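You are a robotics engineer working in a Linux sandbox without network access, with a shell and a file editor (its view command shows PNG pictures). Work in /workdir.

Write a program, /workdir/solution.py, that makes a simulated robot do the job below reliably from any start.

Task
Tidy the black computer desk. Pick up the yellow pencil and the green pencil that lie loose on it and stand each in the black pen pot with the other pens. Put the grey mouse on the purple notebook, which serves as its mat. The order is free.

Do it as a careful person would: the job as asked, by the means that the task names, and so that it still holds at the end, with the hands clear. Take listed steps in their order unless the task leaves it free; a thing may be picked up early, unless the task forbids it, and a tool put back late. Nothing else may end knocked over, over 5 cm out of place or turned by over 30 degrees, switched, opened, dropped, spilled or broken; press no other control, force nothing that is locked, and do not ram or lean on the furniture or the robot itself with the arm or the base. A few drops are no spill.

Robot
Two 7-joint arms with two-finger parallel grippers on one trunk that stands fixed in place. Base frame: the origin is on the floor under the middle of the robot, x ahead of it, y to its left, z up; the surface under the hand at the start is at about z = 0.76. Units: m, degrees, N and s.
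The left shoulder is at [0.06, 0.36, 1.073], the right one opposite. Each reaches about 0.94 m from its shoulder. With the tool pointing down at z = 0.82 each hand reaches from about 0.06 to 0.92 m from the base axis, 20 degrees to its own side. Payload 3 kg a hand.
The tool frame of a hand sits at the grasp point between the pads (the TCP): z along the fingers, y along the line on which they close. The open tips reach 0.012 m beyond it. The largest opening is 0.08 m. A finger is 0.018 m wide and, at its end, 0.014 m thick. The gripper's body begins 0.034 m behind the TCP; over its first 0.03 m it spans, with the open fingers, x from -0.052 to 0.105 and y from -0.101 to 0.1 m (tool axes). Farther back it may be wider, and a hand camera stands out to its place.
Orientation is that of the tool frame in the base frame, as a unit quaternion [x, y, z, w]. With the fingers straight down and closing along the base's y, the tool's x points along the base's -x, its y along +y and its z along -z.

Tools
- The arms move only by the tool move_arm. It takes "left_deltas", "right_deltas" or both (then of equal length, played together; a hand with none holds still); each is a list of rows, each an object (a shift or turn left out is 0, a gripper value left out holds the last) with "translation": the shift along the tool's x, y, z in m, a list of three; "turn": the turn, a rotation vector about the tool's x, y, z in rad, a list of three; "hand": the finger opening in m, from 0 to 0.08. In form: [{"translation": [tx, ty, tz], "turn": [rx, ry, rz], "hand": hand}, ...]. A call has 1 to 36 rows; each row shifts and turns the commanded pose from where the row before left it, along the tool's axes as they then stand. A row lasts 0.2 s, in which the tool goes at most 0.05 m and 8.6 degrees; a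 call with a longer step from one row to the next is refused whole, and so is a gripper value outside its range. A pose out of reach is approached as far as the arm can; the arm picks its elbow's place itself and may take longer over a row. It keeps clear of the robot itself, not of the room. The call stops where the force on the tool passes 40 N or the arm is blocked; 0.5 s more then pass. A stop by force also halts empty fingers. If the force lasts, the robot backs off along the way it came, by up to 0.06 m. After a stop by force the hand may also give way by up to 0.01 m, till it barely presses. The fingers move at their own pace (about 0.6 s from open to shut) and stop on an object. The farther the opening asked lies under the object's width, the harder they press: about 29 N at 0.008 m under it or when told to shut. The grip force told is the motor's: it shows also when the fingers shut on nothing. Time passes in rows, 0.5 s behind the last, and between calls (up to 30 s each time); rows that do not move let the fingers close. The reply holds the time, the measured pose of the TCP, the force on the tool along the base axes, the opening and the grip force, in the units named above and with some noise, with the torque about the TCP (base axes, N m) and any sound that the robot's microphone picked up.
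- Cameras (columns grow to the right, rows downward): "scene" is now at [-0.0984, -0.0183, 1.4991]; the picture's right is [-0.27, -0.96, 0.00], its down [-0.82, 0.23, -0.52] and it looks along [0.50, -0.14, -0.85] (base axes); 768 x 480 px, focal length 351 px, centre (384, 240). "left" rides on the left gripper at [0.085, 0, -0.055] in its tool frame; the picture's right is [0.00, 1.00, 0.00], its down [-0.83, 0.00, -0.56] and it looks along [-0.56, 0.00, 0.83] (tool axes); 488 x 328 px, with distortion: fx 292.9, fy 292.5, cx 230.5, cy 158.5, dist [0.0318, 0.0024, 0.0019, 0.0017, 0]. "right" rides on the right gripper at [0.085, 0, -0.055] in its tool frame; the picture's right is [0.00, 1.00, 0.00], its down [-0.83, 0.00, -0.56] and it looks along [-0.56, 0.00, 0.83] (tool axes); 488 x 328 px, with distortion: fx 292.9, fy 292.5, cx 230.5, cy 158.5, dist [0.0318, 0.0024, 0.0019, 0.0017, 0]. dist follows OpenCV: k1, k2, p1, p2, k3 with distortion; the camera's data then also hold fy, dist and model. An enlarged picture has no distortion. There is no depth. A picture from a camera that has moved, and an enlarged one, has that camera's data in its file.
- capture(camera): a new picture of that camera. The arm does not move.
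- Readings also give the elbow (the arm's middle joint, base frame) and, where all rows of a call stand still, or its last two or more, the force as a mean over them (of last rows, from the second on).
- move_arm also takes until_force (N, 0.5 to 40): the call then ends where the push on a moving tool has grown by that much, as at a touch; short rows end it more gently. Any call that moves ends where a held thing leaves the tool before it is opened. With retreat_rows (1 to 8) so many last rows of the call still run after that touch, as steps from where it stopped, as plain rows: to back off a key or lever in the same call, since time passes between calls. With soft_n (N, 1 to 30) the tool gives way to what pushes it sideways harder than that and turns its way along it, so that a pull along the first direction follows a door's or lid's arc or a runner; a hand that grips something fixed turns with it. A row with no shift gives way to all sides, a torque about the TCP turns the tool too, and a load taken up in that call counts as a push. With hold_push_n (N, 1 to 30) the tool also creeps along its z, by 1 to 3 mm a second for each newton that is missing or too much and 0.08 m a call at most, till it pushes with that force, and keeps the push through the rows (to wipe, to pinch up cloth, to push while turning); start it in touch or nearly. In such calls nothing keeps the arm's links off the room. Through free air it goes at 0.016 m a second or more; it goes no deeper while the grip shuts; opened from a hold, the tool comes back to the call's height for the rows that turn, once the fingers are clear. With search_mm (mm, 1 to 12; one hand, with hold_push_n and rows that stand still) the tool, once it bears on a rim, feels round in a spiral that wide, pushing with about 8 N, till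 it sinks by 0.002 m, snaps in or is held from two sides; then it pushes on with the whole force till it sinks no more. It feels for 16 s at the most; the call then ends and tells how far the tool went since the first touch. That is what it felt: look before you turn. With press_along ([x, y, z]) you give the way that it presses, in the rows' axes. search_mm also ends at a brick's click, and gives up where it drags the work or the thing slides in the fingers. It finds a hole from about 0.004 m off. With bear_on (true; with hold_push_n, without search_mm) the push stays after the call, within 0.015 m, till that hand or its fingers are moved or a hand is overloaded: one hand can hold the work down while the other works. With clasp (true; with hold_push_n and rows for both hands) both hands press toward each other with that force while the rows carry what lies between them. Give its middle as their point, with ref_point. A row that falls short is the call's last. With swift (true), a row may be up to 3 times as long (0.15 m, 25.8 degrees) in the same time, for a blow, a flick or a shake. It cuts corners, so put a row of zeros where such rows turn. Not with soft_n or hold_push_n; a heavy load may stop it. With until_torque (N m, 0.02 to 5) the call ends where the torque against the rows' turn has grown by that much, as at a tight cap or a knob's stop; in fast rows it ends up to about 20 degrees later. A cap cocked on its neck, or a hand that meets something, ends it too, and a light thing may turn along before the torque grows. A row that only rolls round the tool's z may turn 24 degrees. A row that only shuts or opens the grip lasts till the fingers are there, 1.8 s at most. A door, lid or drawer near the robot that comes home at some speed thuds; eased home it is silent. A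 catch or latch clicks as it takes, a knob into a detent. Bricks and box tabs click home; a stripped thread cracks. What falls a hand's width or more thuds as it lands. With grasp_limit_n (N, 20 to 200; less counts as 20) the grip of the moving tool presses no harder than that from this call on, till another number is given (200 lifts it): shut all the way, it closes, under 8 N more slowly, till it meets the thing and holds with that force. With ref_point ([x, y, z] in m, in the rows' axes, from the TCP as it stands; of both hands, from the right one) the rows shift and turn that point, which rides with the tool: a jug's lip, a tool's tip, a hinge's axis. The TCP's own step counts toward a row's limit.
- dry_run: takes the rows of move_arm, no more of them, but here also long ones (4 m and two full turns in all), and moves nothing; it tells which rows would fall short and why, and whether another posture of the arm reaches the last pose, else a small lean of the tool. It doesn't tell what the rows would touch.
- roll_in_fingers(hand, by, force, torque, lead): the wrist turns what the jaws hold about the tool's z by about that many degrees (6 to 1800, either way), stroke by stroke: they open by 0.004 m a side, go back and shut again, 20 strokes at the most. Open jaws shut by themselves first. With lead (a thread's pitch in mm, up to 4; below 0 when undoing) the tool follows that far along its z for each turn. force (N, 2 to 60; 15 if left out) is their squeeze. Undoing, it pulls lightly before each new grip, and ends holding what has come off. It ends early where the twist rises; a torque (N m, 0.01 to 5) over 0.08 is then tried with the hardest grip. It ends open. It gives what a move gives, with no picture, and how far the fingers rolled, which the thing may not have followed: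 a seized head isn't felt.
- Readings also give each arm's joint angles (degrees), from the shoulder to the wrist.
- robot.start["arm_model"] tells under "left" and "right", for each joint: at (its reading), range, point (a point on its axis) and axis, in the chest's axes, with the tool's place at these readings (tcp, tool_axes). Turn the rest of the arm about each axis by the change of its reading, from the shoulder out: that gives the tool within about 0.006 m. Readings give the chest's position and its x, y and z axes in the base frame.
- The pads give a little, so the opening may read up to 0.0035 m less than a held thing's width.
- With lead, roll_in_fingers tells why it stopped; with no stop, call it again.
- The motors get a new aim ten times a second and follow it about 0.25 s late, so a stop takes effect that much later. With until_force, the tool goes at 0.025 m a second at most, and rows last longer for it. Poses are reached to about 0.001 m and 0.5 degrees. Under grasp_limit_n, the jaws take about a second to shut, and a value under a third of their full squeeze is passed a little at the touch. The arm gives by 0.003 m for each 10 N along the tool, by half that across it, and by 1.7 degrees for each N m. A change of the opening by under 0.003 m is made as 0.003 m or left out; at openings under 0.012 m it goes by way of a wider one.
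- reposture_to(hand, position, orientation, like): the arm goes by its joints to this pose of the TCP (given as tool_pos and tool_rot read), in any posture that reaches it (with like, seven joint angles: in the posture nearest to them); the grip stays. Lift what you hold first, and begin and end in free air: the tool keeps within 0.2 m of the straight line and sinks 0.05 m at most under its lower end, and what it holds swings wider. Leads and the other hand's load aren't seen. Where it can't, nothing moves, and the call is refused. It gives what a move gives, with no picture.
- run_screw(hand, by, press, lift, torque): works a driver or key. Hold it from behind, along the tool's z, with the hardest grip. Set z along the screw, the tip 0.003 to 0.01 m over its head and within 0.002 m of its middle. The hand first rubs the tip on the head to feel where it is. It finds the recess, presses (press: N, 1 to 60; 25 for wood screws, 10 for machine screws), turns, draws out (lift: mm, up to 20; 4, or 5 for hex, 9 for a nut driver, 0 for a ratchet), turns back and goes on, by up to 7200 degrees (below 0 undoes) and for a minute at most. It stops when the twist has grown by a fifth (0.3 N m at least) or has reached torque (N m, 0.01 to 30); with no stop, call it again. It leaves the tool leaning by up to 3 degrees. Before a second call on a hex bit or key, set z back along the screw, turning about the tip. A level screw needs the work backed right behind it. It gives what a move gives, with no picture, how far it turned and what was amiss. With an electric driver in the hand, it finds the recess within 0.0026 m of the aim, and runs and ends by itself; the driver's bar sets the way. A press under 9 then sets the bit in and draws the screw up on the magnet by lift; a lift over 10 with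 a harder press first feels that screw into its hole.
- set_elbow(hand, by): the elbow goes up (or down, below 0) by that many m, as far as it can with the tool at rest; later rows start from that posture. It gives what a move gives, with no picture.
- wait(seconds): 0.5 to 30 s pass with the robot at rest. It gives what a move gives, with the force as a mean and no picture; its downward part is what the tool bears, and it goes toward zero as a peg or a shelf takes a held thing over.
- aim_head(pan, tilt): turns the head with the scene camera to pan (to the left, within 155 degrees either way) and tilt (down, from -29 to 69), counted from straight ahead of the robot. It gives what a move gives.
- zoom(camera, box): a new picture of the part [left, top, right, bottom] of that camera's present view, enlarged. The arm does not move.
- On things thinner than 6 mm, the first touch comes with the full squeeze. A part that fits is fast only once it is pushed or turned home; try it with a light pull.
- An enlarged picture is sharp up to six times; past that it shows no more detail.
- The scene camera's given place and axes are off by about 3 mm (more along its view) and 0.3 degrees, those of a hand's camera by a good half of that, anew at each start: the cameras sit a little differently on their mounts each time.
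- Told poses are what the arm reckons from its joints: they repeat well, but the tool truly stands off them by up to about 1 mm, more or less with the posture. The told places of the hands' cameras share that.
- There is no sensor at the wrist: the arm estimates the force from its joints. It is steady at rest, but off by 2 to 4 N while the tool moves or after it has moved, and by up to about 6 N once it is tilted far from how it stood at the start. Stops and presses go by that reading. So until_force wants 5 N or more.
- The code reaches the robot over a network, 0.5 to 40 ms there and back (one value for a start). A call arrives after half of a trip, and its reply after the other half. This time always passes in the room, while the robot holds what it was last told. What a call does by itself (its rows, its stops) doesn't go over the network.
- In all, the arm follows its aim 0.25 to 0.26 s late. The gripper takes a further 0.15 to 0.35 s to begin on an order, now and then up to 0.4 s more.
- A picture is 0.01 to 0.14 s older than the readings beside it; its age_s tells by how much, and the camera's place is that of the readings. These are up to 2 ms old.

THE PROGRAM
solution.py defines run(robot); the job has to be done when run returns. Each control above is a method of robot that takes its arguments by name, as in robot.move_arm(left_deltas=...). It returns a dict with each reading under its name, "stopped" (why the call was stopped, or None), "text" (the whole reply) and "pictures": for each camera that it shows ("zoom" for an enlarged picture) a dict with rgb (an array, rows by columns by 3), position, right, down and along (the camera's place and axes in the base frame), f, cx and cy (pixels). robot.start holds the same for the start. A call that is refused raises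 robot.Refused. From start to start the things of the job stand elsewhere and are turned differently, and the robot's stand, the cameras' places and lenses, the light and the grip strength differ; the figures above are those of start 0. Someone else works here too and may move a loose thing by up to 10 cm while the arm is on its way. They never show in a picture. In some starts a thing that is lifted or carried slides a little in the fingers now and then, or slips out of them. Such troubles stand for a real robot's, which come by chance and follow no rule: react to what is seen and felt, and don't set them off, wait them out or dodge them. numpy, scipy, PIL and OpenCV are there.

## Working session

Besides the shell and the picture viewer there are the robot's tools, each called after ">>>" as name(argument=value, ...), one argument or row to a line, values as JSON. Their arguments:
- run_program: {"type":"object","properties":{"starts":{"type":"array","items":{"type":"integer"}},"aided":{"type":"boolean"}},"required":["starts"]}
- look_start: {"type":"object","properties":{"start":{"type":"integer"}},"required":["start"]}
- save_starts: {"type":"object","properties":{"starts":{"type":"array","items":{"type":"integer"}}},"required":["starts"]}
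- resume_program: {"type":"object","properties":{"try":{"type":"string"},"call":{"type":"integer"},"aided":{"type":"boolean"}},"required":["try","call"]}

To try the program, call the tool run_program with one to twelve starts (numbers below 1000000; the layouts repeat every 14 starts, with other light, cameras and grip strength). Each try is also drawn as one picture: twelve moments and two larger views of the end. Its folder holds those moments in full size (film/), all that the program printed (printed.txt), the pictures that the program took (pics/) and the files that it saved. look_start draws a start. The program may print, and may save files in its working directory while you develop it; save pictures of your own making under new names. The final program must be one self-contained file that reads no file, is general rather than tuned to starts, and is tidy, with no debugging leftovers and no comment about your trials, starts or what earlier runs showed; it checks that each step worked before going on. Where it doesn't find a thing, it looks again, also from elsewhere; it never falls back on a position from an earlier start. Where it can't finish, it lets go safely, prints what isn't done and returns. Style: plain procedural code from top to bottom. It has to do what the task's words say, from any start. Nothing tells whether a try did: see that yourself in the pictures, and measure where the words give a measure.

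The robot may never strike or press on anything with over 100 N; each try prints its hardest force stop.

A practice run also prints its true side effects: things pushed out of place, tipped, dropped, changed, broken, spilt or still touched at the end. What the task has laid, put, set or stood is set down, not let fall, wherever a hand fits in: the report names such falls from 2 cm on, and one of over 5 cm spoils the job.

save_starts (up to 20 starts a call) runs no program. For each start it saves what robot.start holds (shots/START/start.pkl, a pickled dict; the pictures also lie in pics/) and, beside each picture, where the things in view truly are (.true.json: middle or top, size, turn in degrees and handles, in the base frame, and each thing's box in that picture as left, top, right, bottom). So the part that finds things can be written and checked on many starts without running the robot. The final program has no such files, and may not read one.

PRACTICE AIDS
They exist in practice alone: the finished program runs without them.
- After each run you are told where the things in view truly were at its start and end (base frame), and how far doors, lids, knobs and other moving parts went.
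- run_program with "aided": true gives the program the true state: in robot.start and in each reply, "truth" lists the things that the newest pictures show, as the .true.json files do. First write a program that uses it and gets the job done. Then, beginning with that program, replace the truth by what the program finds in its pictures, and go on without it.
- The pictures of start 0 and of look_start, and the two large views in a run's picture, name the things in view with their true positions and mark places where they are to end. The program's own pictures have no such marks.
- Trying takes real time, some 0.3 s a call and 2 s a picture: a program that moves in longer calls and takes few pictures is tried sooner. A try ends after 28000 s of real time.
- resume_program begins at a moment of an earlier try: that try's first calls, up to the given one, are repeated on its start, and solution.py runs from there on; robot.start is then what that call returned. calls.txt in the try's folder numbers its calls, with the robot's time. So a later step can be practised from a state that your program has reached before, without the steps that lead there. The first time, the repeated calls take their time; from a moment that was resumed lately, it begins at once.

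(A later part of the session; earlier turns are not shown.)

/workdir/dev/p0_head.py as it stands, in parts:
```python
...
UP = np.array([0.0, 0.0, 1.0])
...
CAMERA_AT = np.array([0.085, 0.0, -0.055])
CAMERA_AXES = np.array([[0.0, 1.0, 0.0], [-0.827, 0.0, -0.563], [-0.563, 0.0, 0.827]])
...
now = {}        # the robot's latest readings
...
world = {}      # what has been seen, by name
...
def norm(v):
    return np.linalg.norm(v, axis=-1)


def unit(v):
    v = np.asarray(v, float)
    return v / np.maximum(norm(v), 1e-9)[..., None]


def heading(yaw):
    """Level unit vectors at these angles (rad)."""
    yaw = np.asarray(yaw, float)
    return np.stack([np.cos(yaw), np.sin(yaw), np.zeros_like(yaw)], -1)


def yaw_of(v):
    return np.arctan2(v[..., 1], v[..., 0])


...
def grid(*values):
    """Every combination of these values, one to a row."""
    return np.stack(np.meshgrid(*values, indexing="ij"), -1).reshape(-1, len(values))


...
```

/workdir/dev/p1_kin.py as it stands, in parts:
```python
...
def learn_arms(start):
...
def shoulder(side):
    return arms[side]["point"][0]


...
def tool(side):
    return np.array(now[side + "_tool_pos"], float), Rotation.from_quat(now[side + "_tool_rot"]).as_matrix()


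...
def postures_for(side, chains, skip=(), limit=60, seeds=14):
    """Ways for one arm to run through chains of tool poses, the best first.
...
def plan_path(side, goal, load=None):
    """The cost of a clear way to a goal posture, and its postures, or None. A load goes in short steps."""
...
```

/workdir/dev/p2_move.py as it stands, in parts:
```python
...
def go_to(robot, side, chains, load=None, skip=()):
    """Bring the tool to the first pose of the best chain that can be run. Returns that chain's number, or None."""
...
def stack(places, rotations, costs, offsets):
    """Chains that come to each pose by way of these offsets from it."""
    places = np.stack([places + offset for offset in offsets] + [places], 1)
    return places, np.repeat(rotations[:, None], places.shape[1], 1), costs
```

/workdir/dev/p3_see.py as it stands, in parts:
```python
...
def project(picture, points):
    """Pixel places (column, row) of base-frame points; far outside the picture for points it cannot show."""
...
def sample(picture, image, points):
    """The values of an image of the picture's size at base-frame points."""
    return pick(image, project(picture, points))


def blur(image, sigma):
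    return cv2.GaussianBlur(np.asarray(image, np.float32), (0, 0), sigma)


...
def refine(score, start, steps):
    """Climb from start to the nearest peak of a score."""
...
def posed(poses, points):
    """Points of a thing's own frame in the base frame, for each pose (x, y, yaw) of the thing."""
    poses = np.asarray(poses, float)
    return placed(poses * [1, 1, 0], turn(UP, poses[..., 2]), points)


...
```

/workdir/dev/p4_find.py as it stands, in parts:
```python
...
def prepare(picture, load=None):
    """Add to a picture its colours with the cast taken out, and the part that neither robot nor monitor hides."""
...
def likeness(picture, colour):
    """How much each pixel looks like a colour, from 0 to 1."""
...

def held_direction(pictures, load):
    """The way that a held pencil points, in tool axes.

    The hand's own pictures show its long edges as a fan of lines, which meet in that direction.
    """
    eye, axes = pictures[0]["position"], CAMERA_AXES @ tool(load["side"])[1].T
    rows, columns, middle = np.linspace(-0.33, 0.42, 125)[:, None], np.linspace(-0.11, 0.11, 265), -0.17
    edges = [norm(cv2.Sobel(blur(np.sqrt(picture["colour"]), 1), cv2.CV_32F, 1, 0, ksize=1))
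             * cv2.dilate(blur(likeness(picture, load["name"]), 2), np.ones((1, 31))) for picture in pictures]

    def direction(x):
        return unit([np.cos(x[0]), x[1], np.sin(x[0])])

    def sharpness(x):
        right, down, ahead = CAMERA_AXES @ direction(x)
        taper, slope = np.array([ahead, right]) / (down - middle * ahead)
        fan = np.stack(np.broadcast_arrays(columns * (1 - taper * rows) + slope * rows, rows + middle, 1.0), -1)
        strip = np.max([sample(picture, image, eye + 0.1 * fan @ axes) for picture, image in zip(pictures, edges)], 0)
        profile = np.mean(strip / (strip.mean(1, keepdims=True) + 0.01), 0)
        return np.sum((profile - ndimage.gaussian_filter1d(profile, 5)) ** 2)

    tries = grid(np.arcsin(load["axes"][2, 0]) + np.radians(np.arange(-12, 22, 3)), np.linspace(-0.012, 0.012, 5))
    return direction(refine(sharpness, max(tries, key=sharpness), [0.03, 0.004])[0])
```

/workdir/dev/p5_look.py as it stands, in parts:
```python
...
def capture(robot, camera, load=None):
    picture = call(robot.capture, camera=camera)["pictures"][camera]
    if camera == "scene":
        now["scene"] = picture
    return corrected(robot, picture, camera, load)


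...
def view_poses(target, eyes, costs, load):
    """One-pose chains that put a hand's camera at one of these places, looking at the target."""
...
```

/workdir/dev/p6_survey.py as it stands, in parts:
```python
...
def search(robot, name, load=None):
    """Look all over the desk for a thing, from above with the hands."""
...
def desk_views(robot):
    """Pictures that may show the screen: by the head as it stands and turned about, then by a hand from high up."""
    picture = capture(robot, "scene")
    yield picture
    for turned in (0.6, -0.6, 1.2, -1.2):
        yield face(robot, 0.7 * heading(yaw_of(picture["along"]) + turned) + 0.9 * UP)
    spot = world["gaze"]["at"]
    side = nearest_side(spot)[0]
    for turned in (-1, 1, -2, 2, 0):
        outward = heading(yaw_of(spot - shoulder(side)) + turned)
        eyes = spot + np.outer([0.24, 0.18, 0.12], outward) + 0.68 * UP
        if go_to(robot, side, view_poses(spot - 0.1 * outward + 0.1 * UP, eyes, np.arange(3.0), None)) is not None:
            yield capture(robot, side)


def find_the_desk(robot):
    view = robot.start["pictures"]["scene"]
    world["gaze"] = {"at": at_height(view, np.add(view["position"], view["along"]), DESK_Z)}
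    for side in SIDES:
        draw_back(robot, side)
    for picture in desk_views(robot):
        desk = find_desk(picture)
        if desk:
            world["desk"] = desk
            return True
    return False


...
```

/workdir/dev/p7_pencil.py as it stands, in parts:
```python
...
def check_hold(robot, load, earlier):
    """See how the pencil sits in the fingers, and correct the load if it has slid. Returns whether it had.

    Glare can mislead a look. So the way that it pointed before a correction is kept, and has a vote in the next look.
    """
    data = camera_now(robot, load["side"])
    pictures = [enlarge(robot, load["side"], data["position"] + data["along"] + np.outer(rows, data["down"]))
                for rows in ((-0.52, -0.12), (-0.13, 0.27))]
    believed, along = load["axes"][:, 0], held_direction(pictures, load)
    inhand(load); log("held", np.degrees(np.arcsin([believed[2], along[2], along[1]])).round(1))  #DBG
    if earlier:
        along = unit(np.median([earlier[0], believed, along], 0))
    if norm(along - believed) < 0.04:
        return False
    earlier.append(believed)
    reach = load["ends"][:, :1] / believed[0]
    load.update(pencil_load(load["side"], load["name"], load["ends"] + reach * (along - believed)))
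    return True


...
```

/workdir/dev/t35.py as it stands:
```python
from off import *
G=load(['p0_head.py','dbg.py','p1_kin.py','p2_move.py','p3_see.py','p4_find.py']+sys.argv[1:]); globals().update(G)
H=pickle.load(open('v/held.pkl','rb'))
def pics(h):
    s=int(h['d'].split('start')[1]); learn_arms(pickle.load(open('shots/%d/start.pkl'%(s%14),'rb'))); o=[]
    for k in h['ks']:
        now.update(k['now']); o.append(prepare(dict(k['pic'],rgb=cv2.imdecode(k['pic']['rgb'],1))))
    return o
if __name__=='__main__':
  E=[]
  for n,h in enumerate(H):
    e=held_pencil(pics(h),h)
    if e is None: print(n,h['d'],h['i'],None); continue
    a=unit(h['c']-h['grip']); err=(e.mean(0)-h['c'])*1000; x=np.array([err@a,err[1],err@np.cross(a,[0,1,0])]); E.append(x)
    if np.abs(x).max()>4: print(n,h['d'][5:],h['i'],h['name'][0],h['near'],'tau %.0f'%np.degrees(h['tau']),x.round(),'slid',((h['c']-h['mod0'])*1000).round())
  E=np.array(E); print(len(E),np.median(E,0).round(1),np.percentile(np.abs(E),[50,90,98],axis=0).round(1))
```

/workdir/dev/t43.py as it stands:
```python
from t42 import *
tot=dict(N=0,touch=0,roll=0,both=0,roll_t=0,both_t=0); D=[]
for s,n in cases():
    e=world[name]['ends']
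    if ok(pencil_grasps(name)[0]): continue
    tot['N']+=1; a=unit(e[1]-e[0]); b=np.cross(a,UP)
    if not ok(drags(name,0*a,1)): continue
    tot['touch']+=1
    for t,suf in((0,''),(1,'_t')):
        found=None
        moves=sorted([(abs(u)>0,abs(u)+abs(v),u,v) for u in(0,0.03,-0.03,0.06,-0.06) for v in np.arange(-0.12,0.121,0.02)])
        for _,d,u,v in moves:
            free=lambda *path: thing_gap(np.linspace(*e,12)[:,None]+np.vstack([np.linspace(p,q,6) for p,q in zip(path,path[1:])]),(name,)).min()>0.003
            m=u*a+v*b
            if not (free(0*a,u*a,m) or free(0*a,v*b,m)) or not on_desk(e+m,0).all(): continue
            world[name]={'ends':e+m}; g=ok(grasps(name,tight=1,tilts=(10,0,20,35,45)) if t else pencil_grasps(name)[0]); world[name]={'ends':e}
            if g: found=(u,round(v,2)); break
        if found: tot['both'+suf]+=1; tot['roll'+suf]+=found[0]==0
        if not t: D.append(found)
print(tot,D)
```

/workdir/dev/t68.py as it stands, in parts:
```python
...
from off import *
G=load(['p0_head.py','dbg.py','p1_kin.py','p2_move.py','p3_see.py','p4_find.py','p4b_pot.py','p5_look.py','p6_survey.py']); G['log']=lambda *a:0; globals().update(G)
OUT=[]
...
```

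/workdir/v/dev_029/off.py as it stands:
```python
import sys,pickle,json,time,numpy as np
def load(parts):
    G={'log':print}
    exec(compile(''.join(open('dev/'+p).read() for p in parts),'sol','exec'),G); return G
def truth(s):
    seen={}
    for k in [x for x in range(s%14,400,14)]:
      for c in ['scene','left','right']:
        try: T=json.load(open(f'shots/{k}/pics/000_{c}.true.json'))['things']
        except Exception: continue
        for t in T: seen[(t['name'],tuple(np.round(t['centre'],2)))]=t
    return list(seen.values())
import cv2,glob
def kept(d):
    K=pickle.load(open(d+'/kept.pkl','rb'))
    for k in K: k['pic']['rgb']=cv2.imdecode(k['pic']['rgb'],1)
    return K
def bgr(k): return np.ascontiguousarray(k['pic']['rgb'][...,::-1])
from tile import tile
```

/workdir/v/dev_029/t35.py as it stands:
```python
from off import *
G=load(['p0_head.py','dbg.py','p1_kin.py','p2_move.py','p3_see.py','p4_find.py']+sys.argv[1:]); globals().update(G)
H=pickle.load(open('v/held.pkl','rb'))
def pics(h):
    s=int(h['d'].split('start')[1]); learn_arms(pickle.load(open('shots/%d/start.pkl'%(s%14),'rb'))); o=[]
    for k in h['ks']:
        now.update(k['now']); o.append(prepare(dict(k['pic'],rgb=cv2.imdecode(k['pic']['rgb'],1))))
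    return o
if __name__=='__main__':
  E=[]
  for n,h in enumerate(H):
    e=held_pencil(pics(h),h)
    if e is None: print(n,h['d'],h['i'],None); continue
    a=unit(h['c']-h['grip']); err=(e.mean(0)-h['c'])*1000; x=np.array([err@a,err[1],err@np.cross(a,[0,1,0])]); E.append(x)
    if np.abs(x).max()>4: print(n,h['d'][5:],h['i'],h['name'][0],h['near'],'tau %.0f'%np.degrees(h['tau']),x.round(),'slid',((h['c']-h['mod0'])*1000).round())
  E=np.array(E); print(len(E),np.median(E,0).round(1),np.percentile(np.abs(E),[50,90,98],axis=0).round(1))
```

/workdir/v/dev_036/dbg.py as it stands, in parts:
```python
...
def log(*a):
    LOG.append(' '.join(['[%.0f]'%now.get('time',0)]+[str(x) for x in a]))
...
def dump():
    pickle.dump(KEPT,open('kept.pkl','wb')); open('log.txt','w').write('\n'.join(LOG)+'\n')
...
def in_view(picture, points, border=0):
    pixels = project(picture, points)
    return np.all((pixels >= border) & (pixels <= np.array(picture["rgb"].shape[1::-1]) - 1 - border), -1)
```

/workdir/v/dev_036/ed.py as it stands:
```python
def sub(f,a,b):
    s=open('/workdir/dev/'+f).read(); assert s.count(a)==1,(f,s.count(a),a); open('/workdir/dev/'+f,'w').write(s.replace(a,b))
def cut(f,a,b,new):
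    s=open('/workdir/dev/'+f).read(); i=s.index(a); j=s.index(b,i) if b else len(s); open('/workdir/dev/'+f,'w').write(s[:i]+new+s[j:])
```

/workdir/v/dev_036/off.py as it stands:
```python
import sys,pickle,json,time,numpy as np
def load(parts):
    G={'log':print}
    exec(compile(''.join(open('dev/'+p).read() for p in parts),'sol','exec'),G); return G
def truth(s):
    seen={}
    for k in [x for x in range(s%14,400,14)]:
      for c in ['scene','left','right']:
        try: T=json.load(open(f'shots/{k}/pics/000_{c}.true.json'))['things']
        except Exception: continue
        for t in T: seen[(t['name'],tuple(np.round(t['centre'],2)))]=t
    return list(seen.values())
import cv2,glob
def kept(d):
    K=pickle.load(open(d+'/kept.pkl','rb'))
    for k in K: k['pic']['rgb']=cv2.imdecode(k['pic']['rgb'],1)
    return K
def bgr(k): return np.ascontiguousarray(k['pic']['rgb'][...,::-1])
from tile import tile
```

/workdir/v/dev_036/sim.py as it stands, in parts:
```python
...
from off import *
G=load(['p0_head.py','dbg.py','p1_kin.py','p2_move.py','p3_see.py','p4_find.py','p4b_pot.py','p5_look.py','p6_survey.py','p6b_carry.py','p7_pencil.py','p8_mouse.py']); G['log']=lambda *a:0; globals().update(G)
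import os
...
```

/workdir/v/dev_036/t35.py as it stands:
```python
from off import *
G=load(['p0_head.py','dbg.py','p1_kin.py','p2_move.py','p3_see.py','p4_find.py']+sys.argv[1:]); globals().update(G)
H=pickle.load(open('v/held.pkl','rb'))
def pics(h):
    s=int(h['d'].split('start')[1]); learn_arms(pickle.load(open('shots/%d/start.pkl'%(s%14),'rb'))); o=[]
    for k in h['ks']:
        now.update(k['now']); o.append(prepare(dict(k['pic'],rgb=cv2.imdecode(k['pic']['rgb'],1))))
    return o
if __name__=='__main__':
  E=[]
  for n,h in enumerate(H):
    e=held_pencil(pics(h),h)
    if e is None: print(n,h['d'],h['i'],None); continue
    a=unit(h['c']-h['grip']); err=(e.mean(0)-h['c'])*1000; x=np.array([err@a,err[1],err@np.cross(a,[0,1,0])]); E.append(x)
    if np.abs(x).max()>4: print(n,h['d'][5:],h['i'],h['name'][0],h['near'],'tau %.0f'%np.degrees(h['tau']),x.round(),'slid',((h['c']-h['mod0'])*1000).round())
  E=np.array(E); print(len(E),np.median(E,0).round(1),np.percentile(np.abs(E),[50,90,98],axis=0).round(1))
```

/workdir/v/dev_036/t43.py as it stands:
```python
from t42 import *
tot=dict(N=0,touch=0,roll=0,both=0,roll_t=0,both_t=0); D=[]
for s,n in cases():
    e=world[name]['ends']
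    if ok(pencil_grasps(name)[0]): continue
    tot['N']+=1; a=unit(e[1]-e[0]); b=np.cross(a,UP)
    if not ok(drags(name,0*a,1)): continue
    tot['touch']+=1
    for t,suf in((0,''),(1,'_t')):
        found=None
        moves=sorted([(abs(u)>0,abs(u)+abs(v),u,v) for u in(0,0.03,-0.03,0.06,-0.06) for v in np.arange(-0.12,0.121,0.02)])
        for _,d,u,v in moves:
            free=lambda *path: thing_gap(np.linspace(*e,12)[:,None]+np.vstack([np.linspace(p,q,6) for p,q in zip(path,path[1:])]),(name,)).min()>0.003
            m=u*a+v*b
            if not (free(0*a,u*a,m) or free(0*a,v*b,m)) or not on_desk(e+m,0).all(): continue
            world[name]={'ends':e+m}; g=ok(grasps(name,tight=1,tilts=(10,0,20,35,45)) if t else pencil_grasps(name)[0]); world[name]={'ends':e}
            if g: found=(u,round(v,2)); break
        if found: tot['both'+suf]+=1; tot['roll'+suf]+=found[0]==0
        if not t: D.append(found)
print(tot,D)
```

View /workdir/v/show.png

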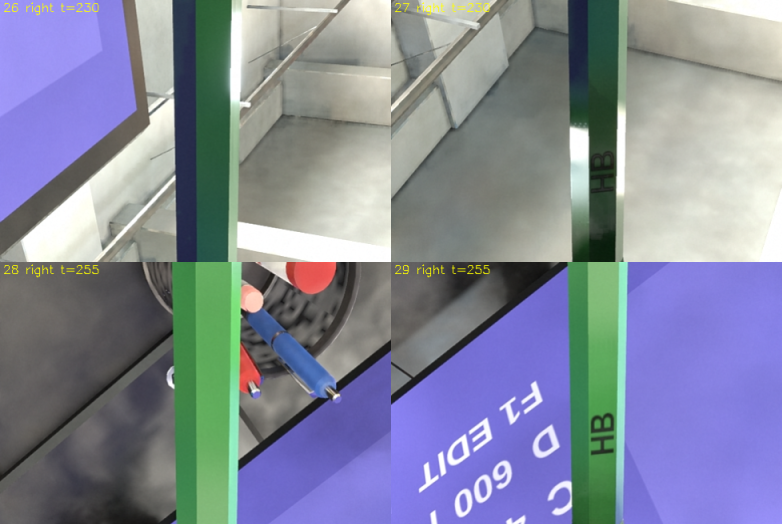

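```bash
cd /workdir; grep -l held_direction dev/t*.py; cat > dev/t72.py <<'E'
# collect all held-pencil picture pairs with truth
from off import *
import re,os
G=load(['p0_head.py','dbg.py','p1_kin.py','p2_move.py','p3_see.py','p4_find.py','p4b_pot.py']); globals().update(G)
out=[]
for d in sorted(glob.glob('runs/02[789]_*')+glob.glob('runs/03[0-5]_*')+glob.glob('runs/04[56]_*')):
    if not os.path.exists(d+'/kept.pkl'): continue
    L=open(d+'/log.txt').read().split('\n'); K=None
    for i,l in enumerate(L):
        if '] held' in l and 'pic' in L[i-2] and 'pic' in L[i-3] and 'true' in L[i-1]:
            K=K or pickle.load(open(d+'/kept.pkl','rb'))
            a,b=(int(L[j].split()[2]) for j in (i-3,i-2))
            nums=lambda s:[float(x) for x in s.split()]
            true,model=(np.array(nums(s)) for s in re.findall(r'(?:true|model) \[([^\]]*)\]',L[i-1]))
            held=nums(re.search(r'held \[([^\]]*)\]',l).group(1))
            out.append(dict(d=d,k=[K[a],K[b]],true=true,model=model,held=held,name=' '.join(L[i-1].split()[2:4])))
pickle.dump(out,open('v/held.pkl','wb')); print(len(out))
E
python3 dev/t72.py
```

```text
dev/t35b.pyTraceback (most recent call last):
  File "/workdir/dev/t72.py", line 15, in <module>
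    held=nums(re.search(r'held \[([^\]]*)\]',l).group(1))
  File "/workdir/dev/t72.py", line 13, in <lambda>
    nums=lambda s:[float(x) for x in s.split()]
                   ~~~~~^^^
ValueError: could not convert string to float: '[1.0,'
```

```bash
cd /workdir; sed -i "s/nums=lambda s:.*/nums=lambda s:[float(x) for x in re.findall(r'-?[0-9.]+(?:e-?[0-9]+)?',s)]/" dev/t72.py; python3 dev/t72.py; cat dev/t35b.py
```

```text
from t38 import *
E=[]
for n in range(len(H)):
    if n in(58,11,12,182,183): continue
    h,P=get(n); v=unit(h['c']-h['grip']); t=h['tau']
    a=held_direction(P[:2],dict(h,axes=np.array([[np.cos(t)],[0],[np.sin(t)]]))); E.append((np.degrees(np.arcsin(a[2])-np.arcsin(v[2])),np.degrees(a[1]-v[1]),n))
E=np.array(E); print(np.median(E[:,:2],0),np.percentile(np.abs(E[:,:2]),[50,80,90,95,98,100],axis=0).T.round(1),[(int(n),round(x)) for x,y,n in E if abs(x)>3])Traceback (most recent call last):
  File "/workdir/dev/t72.py", line 15, in <module>
    held=nums(re.search(r'held \[([^\]]*)\]',l).group(1))
              ^^^^^^^^^^^^^^^^^^^^^^^^^^^^^^^^^^^^^^^
AttributeError: 'NoneType' object has no attribute 'group'
```

```bash
cd /workdir; sed -i "s/if '\] held' in l and/if '] held [' in l and '[[' not in l and/" dev/t72.py; python3 dev/t72.py; cat dev/t38.py | head -30
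```

```text
132
from t35 import *
import os
C=pickle.load(open('v/heldpics.pkl','rb'))
def get(n):
    h=H[n]; now.update(h['ks'][-1]['now']); P=[dict(p,colour=p['colour'].astype(np.float32)) for p in C[n]]
    for p in P: p['hsv']=hsv(p['colour'])
    return h,P
def curve(h,P,angles,mode):
    place,rot=tool(h['side'])
    paints=[likeness(p,h['name']) for p in P]
    edges=[norm(cv2.Sobel(blur(np.sqrt(p['colour']),1),cv2.CV_32F,1,0,ksize=1)) for p in P]
    if mode&1: edges=[np.minimum(e,0.5) for e in edges]
    if mode&2: edges=[np.sqrt(e) for e in edges]
    edges=[e*cv2.dilate(blur(q,2),np.ones((1,11))) for e,q in zip(edges,paints)]
    eye,axes=P[0]['position'],CAMERA_AXES@rot.T
    rows, columns, middle = np.linspace(-0.33, 0.33, 110)[:, None], np.linspace(-0.11, 0.11, 265), -0.17
    out=[]
    for a in angles:
        d=-CAMERA_AXES@np.array([np.cos(a),0,np.sin(a)]); taper=d[2]/(d[1]-middle*d[2]); b=[]
        for slope in (-0.012,-0.006,0,0.006,0.012):
            fan=np.stack(np.broadcast_arrays(columns*(1-taper*rows)+slope*rows,rows+middle,1.0),-1)
            strip=np.max([sample(p,e,eye+0.1*fan@axes) for p,e in zip(P,edges)],0)
            b.append(np.sum(np.mean(strip/(strip.mean(1,keepdims=True)+0.01),0)**2))
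        out.append(max(b))
    return np.array(out)
if __name__=='__main__':
    S=np.array([(h['c']-h['mod0'])@unit(h['mod0']-h['grip']) for h in H]); print([(n,H[n]['d'][5:],H[n]['near'],round(S[n],3)) for n in np.flatnonzero(S>0.005)])
    im=np.full((900,1500,3),255,np.uint8)
    for j,n in enumerate([124,149,151,153,150,29,126,159,120,41,75,81,52,92,20]):
        h,P=get(n); v=h['c']-h['grip']; t=np.arctan2(v[2],v[0]); A=np.radians(np.arange(-20,50,1.0))
```

```bash
cd /workdir; cat > dev/t73.py <<'E'
from off import *
G=load(['p0_head.py','dbg.py','p1_kin.py','p2_move.py','p3_see.py','p4_find.py','p4b_pot.py']); G['log']=lambda *a:0; globals().update(G)
H=pickle.load(open('v/held.pkl','rb'))
def get(h):
    s=int(h['d'].split('start')[1]); learn_arms(pickle.load(open(f'shots/{s%14}/start.pkl','rb')))
    P=[]
    for k in h['k']:
        now.update(k['now']); world.clear(); world.update(k['world']); p=dict(k['pic']); p['rgb']=cv2.imdecode(p['rgb'],1); P.append(prepare(p))
    return P
def curve(h,P,A):
    side=h['k'][0]['camera']
    eye, axes = P[0]["position"], CAMERA_AXES @ tool(side)[1].T
    rows, columns, middle = np.linspace(-0.33, 0.42, 125)[:, None], np.linspace(-0.11, 0.11, 265), -0.17
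    edges = [norm(cv2.Sobel(blur(np.sqrt(p["colour"]), 1), cv2.CV_32F, 1, 0, ksize=1))* cv2.dilate(blur(likeness(p, h["name"]), 2), np.ones((1, 31))) for p in P]
    def sharp(x):
        right, down, ahead = CAMERA_AXES @ unit([np.cos(x[0]), x[1], np.sin(x[0])])
        taper, slope = np.array([ahead, right]) / (down - middle * ahead)
        fan = np.stack(np.broadcast_arrays(columns * (1 - taper * rows) + slope * rows, rows + middle, 1.0), -1)
        strip = np.max([sample(p, image, eye + 0.1 * fan @ axes) for p, image in zip(P, edges)], 0)
        profile = np.mean(strip / (strip.mean(1, keepdims=True) + 0.01), 0)
        return np.sum((profile - ndimage.gaussian_filter1d(profile, 5)) ** 2)
    return np.array([max(sharp([np.radians(a),s]) for s in np.linspace(-0.012,0.012,5)) for a in A])
if __name__=='__main__':
    A=np.arange(-15,86,4)
    print(A)
    for h in H:
        if '114' in h['d'] or abs(h['held'][0]-h['held'][1])>5:
            P=get(h); c=curve(h,P,A)
            t=np.degrees(np.arctan2(h['true'][2]-8.5,h['true'][0]+5))
            print(h['d'],h['held'],'true~%.0f'%t,' '.join('%d'%x for x in c))
E
python3 dev/t73.py
```

```text
[-15 -11  -7  -3   1   5   9  13  17  21  25  29  33  37  41  45  49  53
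  57  61  65  69  73  77  81  85]
runs/031_start82 [9.7, 16.2, 0.1] true~16 108 118 123 141 159 161 194 222 222 200 195 173 173 171 152 126 96 69 48 36 35 33 31 28 26 23
runs/034_start101 [10.0, 17.7, -0.2] true~17 194 285 365 368 376 407 399 450 390 454 405 425 402 296 195 135 104 87 82 78 75 73 72 72 71 70
runs/034_start102 [10.1, 16.7, 0.2] true~18 135 140 167 206 234 253 307 346 355 330 303 262 238 216 202 188 157 127 122 119 116 114 112 111 110 109
runs/034_start103 [10.0, 19.6, 0.4] true~10 70 159 321 422 370 448 419 456 450 446 466 434 298 168 85 42 27 27 28 25 18 13 9 9 8 7
runs/034_start103 [19.6, 10.8, 0.3] true~11 248 301 298 354 382 423 467 464 443 405 282 180 131 130 128 129 124 116 110 104 98 94 96 98 99 99
runs/034_start104 [10.0, 15.8, 0.3] true~17 75 83 122 138 161 175 220 229 257 218 203 156 119 119 115 110 108 108 107 106 108 113 117 119 122 127
runs/034_start104 [9.8, 17.3, -0.0] true~17 87 126 215 298 348 342 408 427 497 464 425 401 396 380 309 224 152 104 78 73 72 72 71 71 71 71
runs/035_start104 [9.8, 20.0, -0.0] true~21 58 67 88 125 155 167 195 214 252 265 233 212 185 191 164 126 95 95 94 94 97 101 105 109 112 117
runs/046_start114 [10.1, 12.8, -0.1] true~13 79 92 97 181 240 271 303 336 312 289 265 267 197 124 113 116 120 123 126 128 130 132 133 134 137 141
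runs/046_start114 [12.8, 13.1, -0.2] true~13 89 98 106 167 241 256 325 309 333 279 269 277 238 161 118 120 122 124 125 124 125 128 130 132 134 138
runs/046_start114 [9.9, 82.9, 2.2] true~12 41 44 57 93 170 283 359 341 371 339 378 347 389 364 395 328 220 132 81 57 49 48 50 48 50 53
runs/046_start114 [82.9, 65.4, -0.2] true~12 81 85 133 232 320 328 410 383 383 330 330 322 298 225 146 87 79 77 76 76 76 76 77 78 80 83
runs/046_start118 [9.8, 15.3, 0.0] true~15 110 113 137 158 173 198 234 265 269 238 193 182 172 156 151 149 143 133 121 106 90 73 66 64 64 63
runs/046_start118 [9.8, 17.9, 0.3] true~18 210 248 236 258 279 261 320 325 344 361 323 316 312 266 200 136 87 57 49 46 43 41 40 38 36 34
runs/046_start122 [10.0, 17.3, 0.2] true~13 60 85 95 98 122 119 135 139 132 142 133 134 138 126 104 80 61 59 61 63 65 66 66 67 70 73
runs/046_start122 [17.3, 23.1, 0.4] true~14 276 337 358 358 405 386 431 429 429 452 402 449 429 357 266 180 116 74 60 59 59 57 60 62 65 68
```

```bash
cd /workdir; cat dev/plan.py; python3 - <<'E'
import sys; sys.path.insert(0,'dev')
from off import *
for t in truth(13): print(t['name'],np.round(t['centre'],3),t['yaw'])
K=pickle.load(open('runs/023_start13/kept.pkl','rb')); print(K[-1]['world'].get('desk'))
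S={}
for k in K:
    for t in k['truth'] or []: S.setdefault((t['name'],t.get('id')),t)
for t in S.values(): print(t['name'],np.round(t['centre'],3),t['yaw'])
E
```

```text
from sim import *
def draw(label,paths=(),S=380):
    im=np.full((300,400,3),255,np.uint8); d=world['desk']
    px=lambda P:(np.stack([200-into(d,np.atleast_2d(P))[:,1]*S,130-into(d,np.atleast_2d(P))[:,0]*S],-1)).astype(np.int32)
    def rect(f,h,c): cv2.polylines(im,[px(out_of(f,np.array([[1,1,0],[1,-1,0],[-1,-1,0],[-1,1,0]])*np.r_[h[:2],0]))],True,c,1)
    rect(d,DESK_SIZE/2,(0,0,0))
    for f,h in solids(): rect(f,h,(120,120,120))
    if 'notebook' in world: rect(world['notebook'],SIZE['notebook']/2,(200,0,200))
    if 'mouse' in world: rect(world['mouse'],SIZE['mouse']/2,(255,0,0))
    cv2.circle(im,tuple(px(world['pot']['at'])[0]),int(.04*S),(0,0,0),2)
    for n,c in zip(PENCILS,((0,200,220),(0,160,0))):
        if n in world: cv2.polylines(im,[px(world[n]['ends'])],False,c,2)
    for sd in SIDES:
        cv2.circle(im,tuple(px(shoulder(sd))[0]),int(.76*S),(0,0,255) if sd=='right' else (255,150,0),1); cv2.circle(im,tuple(px(shoulder(sd))[0]),5,(0,0,255) if sd=='right' else (255,150,0),-1)
    for P in paths:
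        cv2.polylines(im,[px(P)],False,(0,0,255),1)
    cv2.putText(im,str(label),(3,16),0,0.5,(0,0,0),1); return im
if __name__=='__main__':
    ims=[]
    for s,w in WORLDS: enter(w); ims.append(draw(s%14))
    tile(ims,4,'v/show.png',0.95)
pencil [0.157 1.222 0.764] 135.0
pencil [0.323 0.846 0.764] 130.0
notebook [-0.007  0.834  0.766] 118.0
{'at': array([1.50465137e-04, 1.01383359e+00, 7.60000000e-01]), 'yaw': np.float64(-2.362255989651422)}
pencil [0.157 1.222 0.764] 135.0
notebook [-0.007  0.834  0.766] 118.0
pen pot [-0.016  1.063  0.809] 45.0
computer mouse [-0.058  1.342  0.779] 154.0
pen [0.012 1.057 0.835] 164.0
marker pen [-0.029  1.053  0.831] 151.0
keyboard [0.118 1.112 0.773] 135.0
```

>>> look_start(
  start=13,
)

```text
time: 0.0
left_tool_pos: [0.0684, 0.7799, 1.0873]
left_tool_rot: [-0.001, 1.0, 0.0, 0.0]
left_force: [0.0, 0.0, 0.0]
left_wrist_torque: [0.0, 0.0, 0.0]
left_width: 0.0799
left_grip_force: 0.2
left_joint angles: [-85.0, -23.0, -3.5, 140.1, -1.6, 62.9, -87.5]
left_elbow: [0.0512, 0.3129, 1.3958]
right_tool_pos: [0.5947, 0.0138, 1.1456]
right_tool_rot: [-0.001, 1.0, 0.0, 0.0]
right_force: [0.0, 0.0, 0.0]
right_wrist_torque: [0.0, 0.0, 0.0]
right_width: 0.0799
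right_grip_force: 0.0
right_joint angles: [30.6, 17.1, 5.2, 84.8, -1.6, 78.1, 35.8]
right_elbow: [0.2041, -0.266, 1.3509]
chest position: [0.0, -0.0, 1.073]
chest axes: [[1.0, 0.0, 0.0], [0.0, 1.0, 0.0], [0.0, 0.0, 1.0]]
head pan, tilt: [81.4, 39.0]
pictures: runs/047_start13/pics/000_scene.png, runs/047_start13/pics/000_right.png, runs/047_start13/pics/000_left.png
```

```bash
cd /workdir/dev; python3 - <<'E'
from ed import *
cut('p6_survey.py','    for turned in (-1, 1, -2, 2, 0):','def find_the_desk','''    for turned, aside in grid([0, -0.35, 0.35], [1.9, -1.9]):
        bearing = yaw_of(spot - shoulder(side)) + turned
        eyes = shoulder(side) + np.outer([0.66, 0.6, 0.54], heading(bearing)) + 0.35 * UP
        target = eyes[0] + 0.33 * heading(bearing + aside) - 0.52 * UP
        if go_to(robot, side, view_poses(target, eyes, np.arange(3.0), None)) is not None:
            yield capture(robot, side)


''')
sub('p4_find.py','''def held_direction(pictures, load):
    """The way that a held pencil points, in tool axes.
''','''def held_direction(pictures, load, gripped):
    """The way that a held pencil points, in tool axes, within what it can have slid from the way it was gripped.
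''')
sub('p4_find.py','''    rows, columns, middle = np.linspace(-0.33, 0.42, 125)''','''    pitches, sways = np.arcsin(gripped[2]) + np.radians(np.arange(-12, 22, 3)), np.linspace(-0.012, 0.012, 5)
    rows, columns, middle = np.linspace(-0.33, 0.42, 125)''')
sub('p4_find.py','''        return unit([np.cos(x[0]), x[1], np.sin(x[0])])
''','''        pitch, sway = np.clip(x, [pitches[0], -0.02], [pitches[-1], 0.02])
        return unit([np.cos(pitch), sway, np.sin(pitch)])
''')
sub('p4_find.py','''    tries = grid(np.arcsin(load["axes"][2, 0]) + np.radians(np.arange(-12, 22, 3)), np.linspace(-0.012, 0.012, 5))
    return direction(refine(sharpness, max(tries, key=sharpness), [0.03, 0.004])[0])''','''    return direction(refine(sharpness, max(grid(pitches, sways), key=sharpness), [0.03, 0.004])[0])''')
sub('p7_pencil.py','''    believed, along = load["axes"][:, 0], held_direction(pictures, load)
''','''    believed = load["axes"][:, 0]
    along = held_direction(pictures, load, (earlier + [believed])[0])
''')
E
cd ..; cat > dev/t74.py <<'E'
from t73 import *
E=[]
for h in H:
    P=get(h); t=np.degrees(np.arctan2(h['true'][2]-8.5,h['true'][0]+5)); g=np.radians(10)
    a=held_direction(P,dict(side=h['k'][0]['camera'],name=h['name']),np.array([np.cos(g),0,np.sin(g)]))
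    E.append((np.degrees(np.arcsin(a[2]))-t,t,h['d'],h['name']))
e=np.array([x[0] for x in E]); print(np.median(e),np.percentile(np.abs(e),[50,80,90,95,100])); print([(round(x[0]),round(x[1]),*x[2:]) for x in E if abs(x[0])>3])
E
python3 dev/t74.py
cat > dev/t75.py <<'E'
from off import *
G=load(['p0_head.py','dbg.py','p1_kin.py','p2_move.py','p3_see.py','p4_find.py','p4b_pot.py','p5_look.py','p6_survey.py']); G['log']=lambda *a:0; globals().update(G)
K=pickle.load(open('runs/046_start111/kept.pkl','rb')); st=pickle.load(open('shots/13/start.pkl','rb')); learn_arms(st)
scr=posed([-0.143,1.041,-2.362],np.array([[0,y,z] for y in(-.22,0,.22) for z in(.825,.96,1.1)]))
for g in [(-0.01,1.02),(0.22,1.02),(0.18,0.59),(0.057,0.98),(0.45,1.1),(0.39,1.24)]:
    now.update(K[0]['now']); world.clear(); spot=np.r_[g,.76]; world['gaze']={'at':spot}; side='left'; out=[]
    for turned, aside in grid([0, -0.35, 0.35], [1.9, -1.9]):
        bearing = yaw_of(spot - shoulder(side)) + turned
        eyes = shoulder(side) + np.outer([0.66, 0.6, 0.54], heading(bearing)) + 0.35 * UP
        target = eyes[0] + 0.33 * heading(bearing + aside) - 0.52 * UP
        ch=view_poses(target, eyes, np.arange(3.0), None); W=postures_for(side,ch)
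        if not W: out.append('-'); continue
        ok=any(plan_path(side,w[2]) for w in W[:3]); c=W[0][1]; p,R=ch[0][c,0],ch[1][c,0]
        d=dict(st['pictures']['left']); d['position']=p+R@CAMERA_AT; d['right'],d['down'],d['along']=CAMERA_AXES@R.T
        out.append('%s%d/9 front %.2f'%('' if ok else 'nopath ',in_view(d,scr).sum() if 'in_view' in G else np.all((project(d,scr)>0)&(project(d,scr)<[488,328]),1).sum(),(d['position']-scr[4])@[.707,.707,0]))
    print(g,out)
E
python3 dev/t75.py
```

```text
0.028707905312455928 [ 0.5428349   1.23057017  1.72012208  2.25919882 19.23435007]
[(11, 10, 'runs/034_start103', 'green pencil'), (19, 12, 'runs/046_start114', 'green pencil'), (3, 13, 'runs/046_start122', 'green pencil'), (9, 14, 'runs/046_start122', 'green pencil')]
(-0.01, 1.02) ['7/9 front 0.08', '3/9 front 0.08', '9/9 front 0.23', '0/9 front 0.23', '0/9 front -0.12', '6/9 front -0.12']
(0.22, 1.02) ['9/9 front 0.23', '0/9 front 0.23', '9/9 front 0.31', '0/9 front 0.31', '7/9 front 0.07', '3/9 front 0.07']
(0.18, 0.59) ['9/9 front 0.29', '0/9 front 0.23', '9/9 front 0.26', '0/9 front 0.26', '9/9 front 0.14', '0/9 front 0.14']
(0.057, 0.98) ['8/9 front 0.13', '2/9 front 0.13', '9/9 front 0.26', '0/9 front 0.26', '2/9 front -0.06', '3/9 front -0.06']
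(0.45, 1.1) ['9/9 front 0.29', '0/9 front 0.29', '8/9 front 0.32', '0/9 front 0.32', '9/9 front 0.19', '1/9 front 0.19']
(0.39, 1.24) ['9/9 front 0.26', '0/9 front 0.26', '9/9 front 0.32', '0/9 front 0.32', '8/9 front 0.13', '2/9 front 0.13']
```

```bash
cd /workdir/dev; for f in t40.py t41.py t42.py t43.py; do echo "# $f"; cat $f; done | cut -c1-220 | head -80
```

```text
# t40.py
# coverage of grasps for randomly landed pencils
from t17 import *
cv2.setNumThreads(1)
name=PENCILS[1]
def cases(per=10):
    r=np.random.default_rng(5)
    for s,w in WORLDS:
        enter(w); rests(); [world.pop(n) for n in PENCILS]; n=0
        while n<per:
            foot=world['pot']['at']+np.r_[r.normal(0,0.08,2),0.004]; d=heading(r.uniform(0,2*np.pi)); e=foot+np.outer([-0.02,0.155],d)
            if r.random()<0.3: e=e[::-1]
            if thing_gap(np.linspace(*e,20),(name,)).min()<0.004 or not on_desk(e,-0.005).all(): continue
            world[name]={'ends':e}; n+=1; yield s,n
if __name__=='__main__':
    ims=[]; tot=[0,0,0]; bad={}
    for s,n in cases():
        ch,near=pencil_grasps(name); c=min(least_cost(side,ch,(name,'other arm')) for side in SIDES) if np.isfinite(ch[2]).any() else 200
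        k=0 if c<100 else 1 if c==100 else 2; tot[k]+=1
        bad.setdefault(s,[]).append((k,world[name]['ends']))
        if n==10:
            world.pop(name); im=draw(s%14); d=world['desk']
            for k,e in bad[s]:
                P=np.stack([200-into(d,e)[:,1]*380,130-into(d,e)[:,0]*380],-1).astype(np.int32); cv2.polylines(im,[P],False,[(0,180,0),(0,140,255),(0,0,255)][k],1+(k>0))
            ims.append(im)
    print('ok, no posture, no room',tot); tile(ims,4,'v/show.png',0.95)
# t41.py
from t40 import *
def pot_gap(places,rotations,opening):
    sticks=world["pot"].get("sticks",{})
    rim=world["pot"]["at"]*[1,1,0]+(POT_RADIUS-0.003)*heading(np.arange(24)*np.pi/12)
    around=np.vstack([rim+z*UP for z in (POT_RIM,POT_RIM-0.035,POT_RIM-0.07)]+[np.linspace(e.mean(0),e[1],9) for e in sticks.values()])
    radii=np.r_[np.full(3*len(rim),0.003),np.repeat([STICKS[c][1] for c in sticks],9)]
    local=(around-places[:,None])@rotations
    return np.min([(box_distance(local-(lo+hi)/2,(hi-lo)/2)-radii).min(1) for lo,hi in hand_boxes(opening)],0)
def grasps(name,tight=0,tilts=(10,0,20,35),skews=(0,),flip=(0,),offs=(0,0.01,0.05),back=0):
    ends=world[name]["ends"]
    choice=grid([0,1],offs,np.radians(tilts),[0,-0.005,0.005],np.radians(skews),flip)
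    near,tilt,aside,skew,fl=choice[:,0].astype(int),choice[:,2:3],choice[:,3:4],choice[:,4],choice[:,5:6]
    lying=unit(ends[1-near]-ends[near]); along=apply(turn(UP,skew),lying)
    across=unit(np.cross(along,UP)); above=np.cross(across,along)
    fingers=np.sin(tilt)*along-np.cos(tilt)*above; ac=across*(1-2*fl)
    rotations=np.stack([np.cross(ac,fingers),ac,fingers],-1)
    corner=ends[near]+(np.where(near,0.012,0.007)+choice[:,1])[:,None]*lying-PENCIL_RADIUS*above
    lowx=-np.sign(tilt[:,0]+1e-9)*(1-2*fl[:,0])*FINGER_HALF_WIDTH
    places=corner+aside*across-apply(rotations,np.c_[lowx,0*lowx,0*lowx+FINGERTIP])
    gap=np.ones(len(places))
    for sk in np.unique(np.abs(skew)):
        m=np.abs(skew)==sk; op=PENCIL_OPENING+0.026*np.tan(sk)
        points=np.vstack([finger_points(op),hand_points(op)]); body=points[points[:,2]<-0.03]
        for rise in (0,0.05,0.1):
            P=places[m]+rise*(UP if not back else -rotations[m,:,2])
            if not tight and rise: break
            g=hand_gap(P,rotations[m],points,(name,)+(('pot',) if tight else ()))
            if tight: g=np.minimum(g,pot_gap(P,rotations[m],op)-0.004)
            gap[m]=np.minimum(gap[m],np.minimum(g,placed(P,rotations[m],body)[...,2].min(1)-DESK_Z-0.003))
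    for f in (0.5,1):
        L=corner[:,None]+PENCIL_RADIUS*UP+np.linspace(0,0.168-choice[:,1],12).T[...,None]*apply(turn(UP,f*skew),lying)[:,None]
        gap=np.where(skew!=0,np.minimum(gap,thing_gap(L,(name,)).min(1)-0.004),gap)
    costs=near+np.minimum(400*choice[:,1],6)+8*np.abs(tilt[:,0]-np.radians(10))+5*shortfall(gap,0.008)+6*np.abs(skew)+3*fl[:,0]
    return stack(places,rotations,np.where(gap>0,costs,np.inf),[0.1*UP,0.025*UP] if not back else [-0.1*rotations[:,:,2],0.025*UP])
def ok(ch): return np.isfinite(ch[2]).any() and min(least_cost(side,ch,(name,'other arm')) for side in SIDES)<100
if __name__=='__main__':
    S=(0,-15,15,-30,30,-45,45)
    V=dict(tight=dict(tight=1),tilt45=dict(tight=1,tilts=(10,0,20,35,45)),back=dict(tight=1,back=1,tilts=(10,0,20,35,45)),neg=dict(tight=1,tilts=(10,0,20,35,-15,-30)),flip=dict(tight=1,flip=(0,1)),skew_only=dict(skews=S)
           all=dict(tight=1,skews=S,flip=(0,1),tilts=(10,0,20,35,45,-20)))
    tot=dict.fromkeys(V,0); N=0
    for s,n in cases():
        if ok(pencil_grasps(name)[0]): continue
        N+=1
        for k,v in V.items(): tot[k]+=ok(grasps(name,**v))
    print(N,tot)
# t42.py
from t41 import *
def drags(name,stroke,tight,side_push=0):
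    ends=world[name]['ends']; along=unit(ends[1]-ends[0])
    share,yaw,tilt=grid([0.07,0.2,0.35,0.5,0.65,0.8,0.9],np.arange(16)*np.pi/8,[0,0.35,-0.35,0.7,-0.7]).T
    rot=turn(UP,yaw+yaw_of(along))@turn([0,1,0],tilt)@np.diag([-1.,1,-1])
    top=ends[0]+share[:,None]*(ends[1]-ends[0])+PENCIL_RADIUS*UP
    start=top-apply(rot,np.c_[-np.sign(tilt)*0.009*0,0*tilt,0*tilt+FINGERTIP])+0.009*np.abs(np.sin(tilt))[:,None]*UP
```

```bash
cd /workdir; cat > dev/t76.py <<'E'
import off,sys
src=open('dev/p4_find.py').read()
from t73 import *
PP=[]
for h in H:
    P=get(h); PP.append((P,dict(now)))
for k in (0.2,0.4,0.7):
    s=src.replace("return np.sum((profile - ndimage.gaussian_filter1d(profile, 5)) ** 2)","return np.sum((profile - ndimage.gaussian_filter1d(profile, 5)) ** 2) * (1 - %g * norm(direction(x) - gripped))"%k)
    exec(s,G); E=[]
    for h,(P,n) in zip(H,PP):
        now.update(n); t=np.degrees(np.arctan2(h['true'][2]-8.5,h['true'][0]+5)); g=np.radians(10)
        a=G['held_direction'](P,dict(side=h['k'][0]['camera'],name=h['name']),np.array([np.cos(g),0,np.sin(g)]))
        E.append((np.degrees(np.arcsin(a[2]))-t,t,h['d'][5:]))
    e=np.array([x[0] for x in E]); print(k,np.median(e).round(2),np.percentile(np.abs(e),[50,80,90,95,100]).round(1),[(round(x[0]),round(x[1]),*x[2:]) for x in E if abs(x[0])>2.5])
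E
python3 dev/t76.py; sed -n 1,40p dev/t42.py | cut -c1-200; cat dev/t43.py | cut -c1-200; cat dev/t17.py | head -20 | cut -c1-200
```

```text
0.2 -0.28 [0.5 1.2 1.5 2.5 3.8] [(4, 10, '031_start70'), (-4, 16, '031_start77'), (-3, 21, '031_start89'), (-3, 17, '034_start104'), (-3, 21, '034_start106'), (-3, 21, '035_start104'), (3, -1, '046_start117')]
0.4 -0.44 [0.5 1.5 2.6 3.5 4.6] [(-3, 13, '030_start72'), (-4, 14, '030_start72'), (-5, 16, '031_start77'), (-4, 15, '031_start77'), (-3, 21, '031_start89'), (-4, 17, '034_start101'), (-4, 17, '034_start101'), (-3, 13, '034_start102'), (-3, 17, '034_start104'), (-3, 21, '034_start106'), (-3, 21, '035_start104'), (4, -1, '046_start117'), (-3, 13, '046_start122'), (-4, 14, '046_start122')]
0.7 -0.64 [0.7 2.  3.2 3.9 6.5] [(-3, 13, '030_start72'), (-4, 14, '030_start72'), (-5, 16, '031_start77'), (-5, 15, '031_start77'), (-4, 21, '031_start89'), (-3, 14, '033_start92'), (-7, 17, '034_start101'), (-6, 17, '034_start101'), (-3, 13, '034_start102'), (-3, 18, '034_start102'), (-4, 17, '034_start104'), (-4, 21, '034_start106'), (-4, 19, '034_start106'), (-3, 18, '034_start106'), (-3, 21, '035_start104'), (-4, 21, '035_start104'), (6, -1, '046_start117'), (-3, 18, '046_start118'), (-3, 18, '046_start118'), (-3, 13, '046_start122'), (-4, 14, '046_start122')]
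from t41 import *
def drags(name,stroke,tight,side_push=0):
    ends=world[name]['ends']; along=unit(ends[1]-ends[0])
    share,yaw,tilt=grid([0.07,0.2,0.35,0.5,0.65,0.8,0.9],np.arange(16)*np.pi/8,[0,0.35,-0.35,0.7,-0.7]).T
    rot=turn(UP,yaw+yaw_of(along))@turn([0,1,0],tilt)@np.diag([-1.,1,-1])
    top=ends[0]+share[:,None]*(ends[1]-ends[0])+PENCIL_RADIUS*UP
    start=top-apply(rot,np.c_[-np.sign(tilt)*0.009*0,0*tilt,0*tilt+FINGERTIP])+0.009*np.abs(np.sin(tilt))[:,None]*UP
    places=np.stack([start+0.05*UP-0.04*rot[...,2],start+0.022*UP,start,start+stroke/2,start+stroke],1); R=np.repeat(rot[:,None],5,1)
    pts=np.vstack([finger_points(0),hand_points(0)])
    gap=hand_gap(places,R,pts,(name,)+(('pot',) if tight else ())).min(1)
    if tight: gap=np.minimum(gap,np.min([pot_gap(places[:,k],rot,0)-0.004 for k in range(5)],0))
    gap=np.minimum(gap,placed(start,rot,pts[pts[:,2]<-0.03])[...,2].min(1)-DESK_Z-0.003)
    return places,R,np.where(gap>0.002,np.abs(tilt)+2*shortfall(gap,0.01),np.inf)
if __name__=='__main__':
    tot=dict(N=0,touch=0,touch_t=0,drag=0,drag_t=0,roll=0,any=0,any_t=0); bad={}; ims=[]
    for s,n in cases():
        e=world[name]['ends']; k=0
        if not ok(pencil_grasps(name)[0]):
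            tot['N']+=1; a=unit(e[1]-e[0]); r={}
            for t,suf in((0,''),(1,'_t')):
                r['touch'+suf]=ok(drags(name,0*a,t)); r['drag'+suf]=False
                for d in (0.03,-0.03,0.06,-0.06,0.1,-0.1):
                    if not r['touch'+suf] or thing_gap(np.linspace(*(e+d*a),20),(name,)).min()<0.004 or not on_desk(e+d*a,0).all(): continue
                    world[name]={'ends':e+d*a}; g=ok(grasps(name,tight=t,tilts=(10,0,20,35,45) if t else (10,0,20,35))); world[name]={'ends':e}
                    if g and ok(drags(name,d*a,t)): r['drag'+suf]=True; break
            r['roll']=False
            for d in (0.015,-0.015,0.03,-0.03):
                b=d*np.cross(a,UP)
                if thing_gap(np.linspace(*(e+b),20),(name,)).min()<0.004: continue
                world[name]={'ends':e+b}; g=ok(pencil_grasps(name)[0]); world[name]={'ends':e}
                if g and ok(rollings(name)): r['roll']=True; break
            r['any']=r['roll'] or r['drag']; r['any_t']=r['roll'] or r['drag_t'] or ok(grasps(name,tight=1,tilts=(10,0,20,35,45)))
            for q in r: tot[q]+=int(r[q])
            k=0 if r['any_t'] else 1 if r['touch_t'] else 2
            bad.setdefault(s,[]).append((k,e))
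        if n==10:
            world.pop(name); im=draw(s%14); d=world['desk']
            for k,e in bad.get(s,[]):
                P=np.stack([200-into(d,e)[:,1]*380,130-into(d,e)[:,0]*380],-1).astype(np.int32); cv2.polylines(im,[P],False,[(0,180,0),(0,140,255),(0,0,255)][k],1+(k>0))
            ims.append(im)
from t42 import *
tot=dict(N=0,touch=0,roll=0,both=0,roll_t=0,both_t=0); D=[]
for s,n in cases():
    e=world[name]['ends']
    if ok(pencil_grasps(name)[0]): continue
    tot['N']+=1; a=unit(e[1]-e[0]); b=np.cross(a,UP)
    if not ok(drags(name,0*a,1)): continue
    tot['touch']+=1
    for t,suf in((0,''),(1,'_t')):
        found=None
        moves=sorted([(abs(u)>0,abs(u)+abs(v),u,v) for u in(0,0.03,-0.03,0.06,-0.06) for v in np.arange(-0.12,0.121,0.02)])
        for _,d,u,v in moves:
            free=lambda *path: thing_gap(np.linspace(*e,12)[:,None]+np.vstack([np.linspace(p,q,6) for p,q in zip(path,path[1:])]),(name,)).min()>0.003
            m=u*a+v*b
            if not (free(0*a,u*a,m) or free(0*a,v*b,m)) or not on_desk(e+m,0).all(): continue
            world[name]={'ends':e+m}; g=ok(grasps(name,tight=1,tilts=(10,0,20,35,45)) if t else pencil_grasps(name)[0]); world[name]={'ends':e}
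            if g: found=(u,round(v,2)); break
        if found: tot['both'+suf]+=1; tot['roll'+suf]+=found[0]==0
        if not t: D.append(found)
print(tot,D)
from plan import *
def rests():
    for side in SIDES:
        p,R=map(np.array,zip(*[rest_pose(side,np.sign(shoulder(side)[1])*b) for b in (0.15,-0.2,0.6,arms[side]['home']*np.sign(shoulder(side)[1]))])); ws=postures_for(side,(p[:,None],R[:,None],np.aran
        if not ws: print('no rest',side)
        if ws: now[side+'_joint angles']=ws[0][2]
if __name__=='__main__':
  for s,w in WORLDS:
    enter(w); rests(); [world.pop(n) for n in PENCILS]
    ch=mouse_grasps(); out=[]
    for side in SIDES:
        ws=postures_for(side,ch,('mouse',)); 
        if not ws: out.append(side[0]+' -'); continue
        c,g,q=ws[0]; ld=mouse_load(side,ch[0][g,-1],ch[1][g,-1]); c2=on_notebook(ld); w2=postures_for(side,c2,('mouse','notebook'))
        out.append('%s grasp %.1f tilt %.0f -> %s'%(side[0],c,np.degrees(np.arccos(-ch[1][g,-1,2,2])),'%.1f (%.1f)'%(w2[0][0],c2[2][w2[0][1]]) if w2 else None))
    print(s%14,np.isfinite(ch[2]).sum(),out)
```

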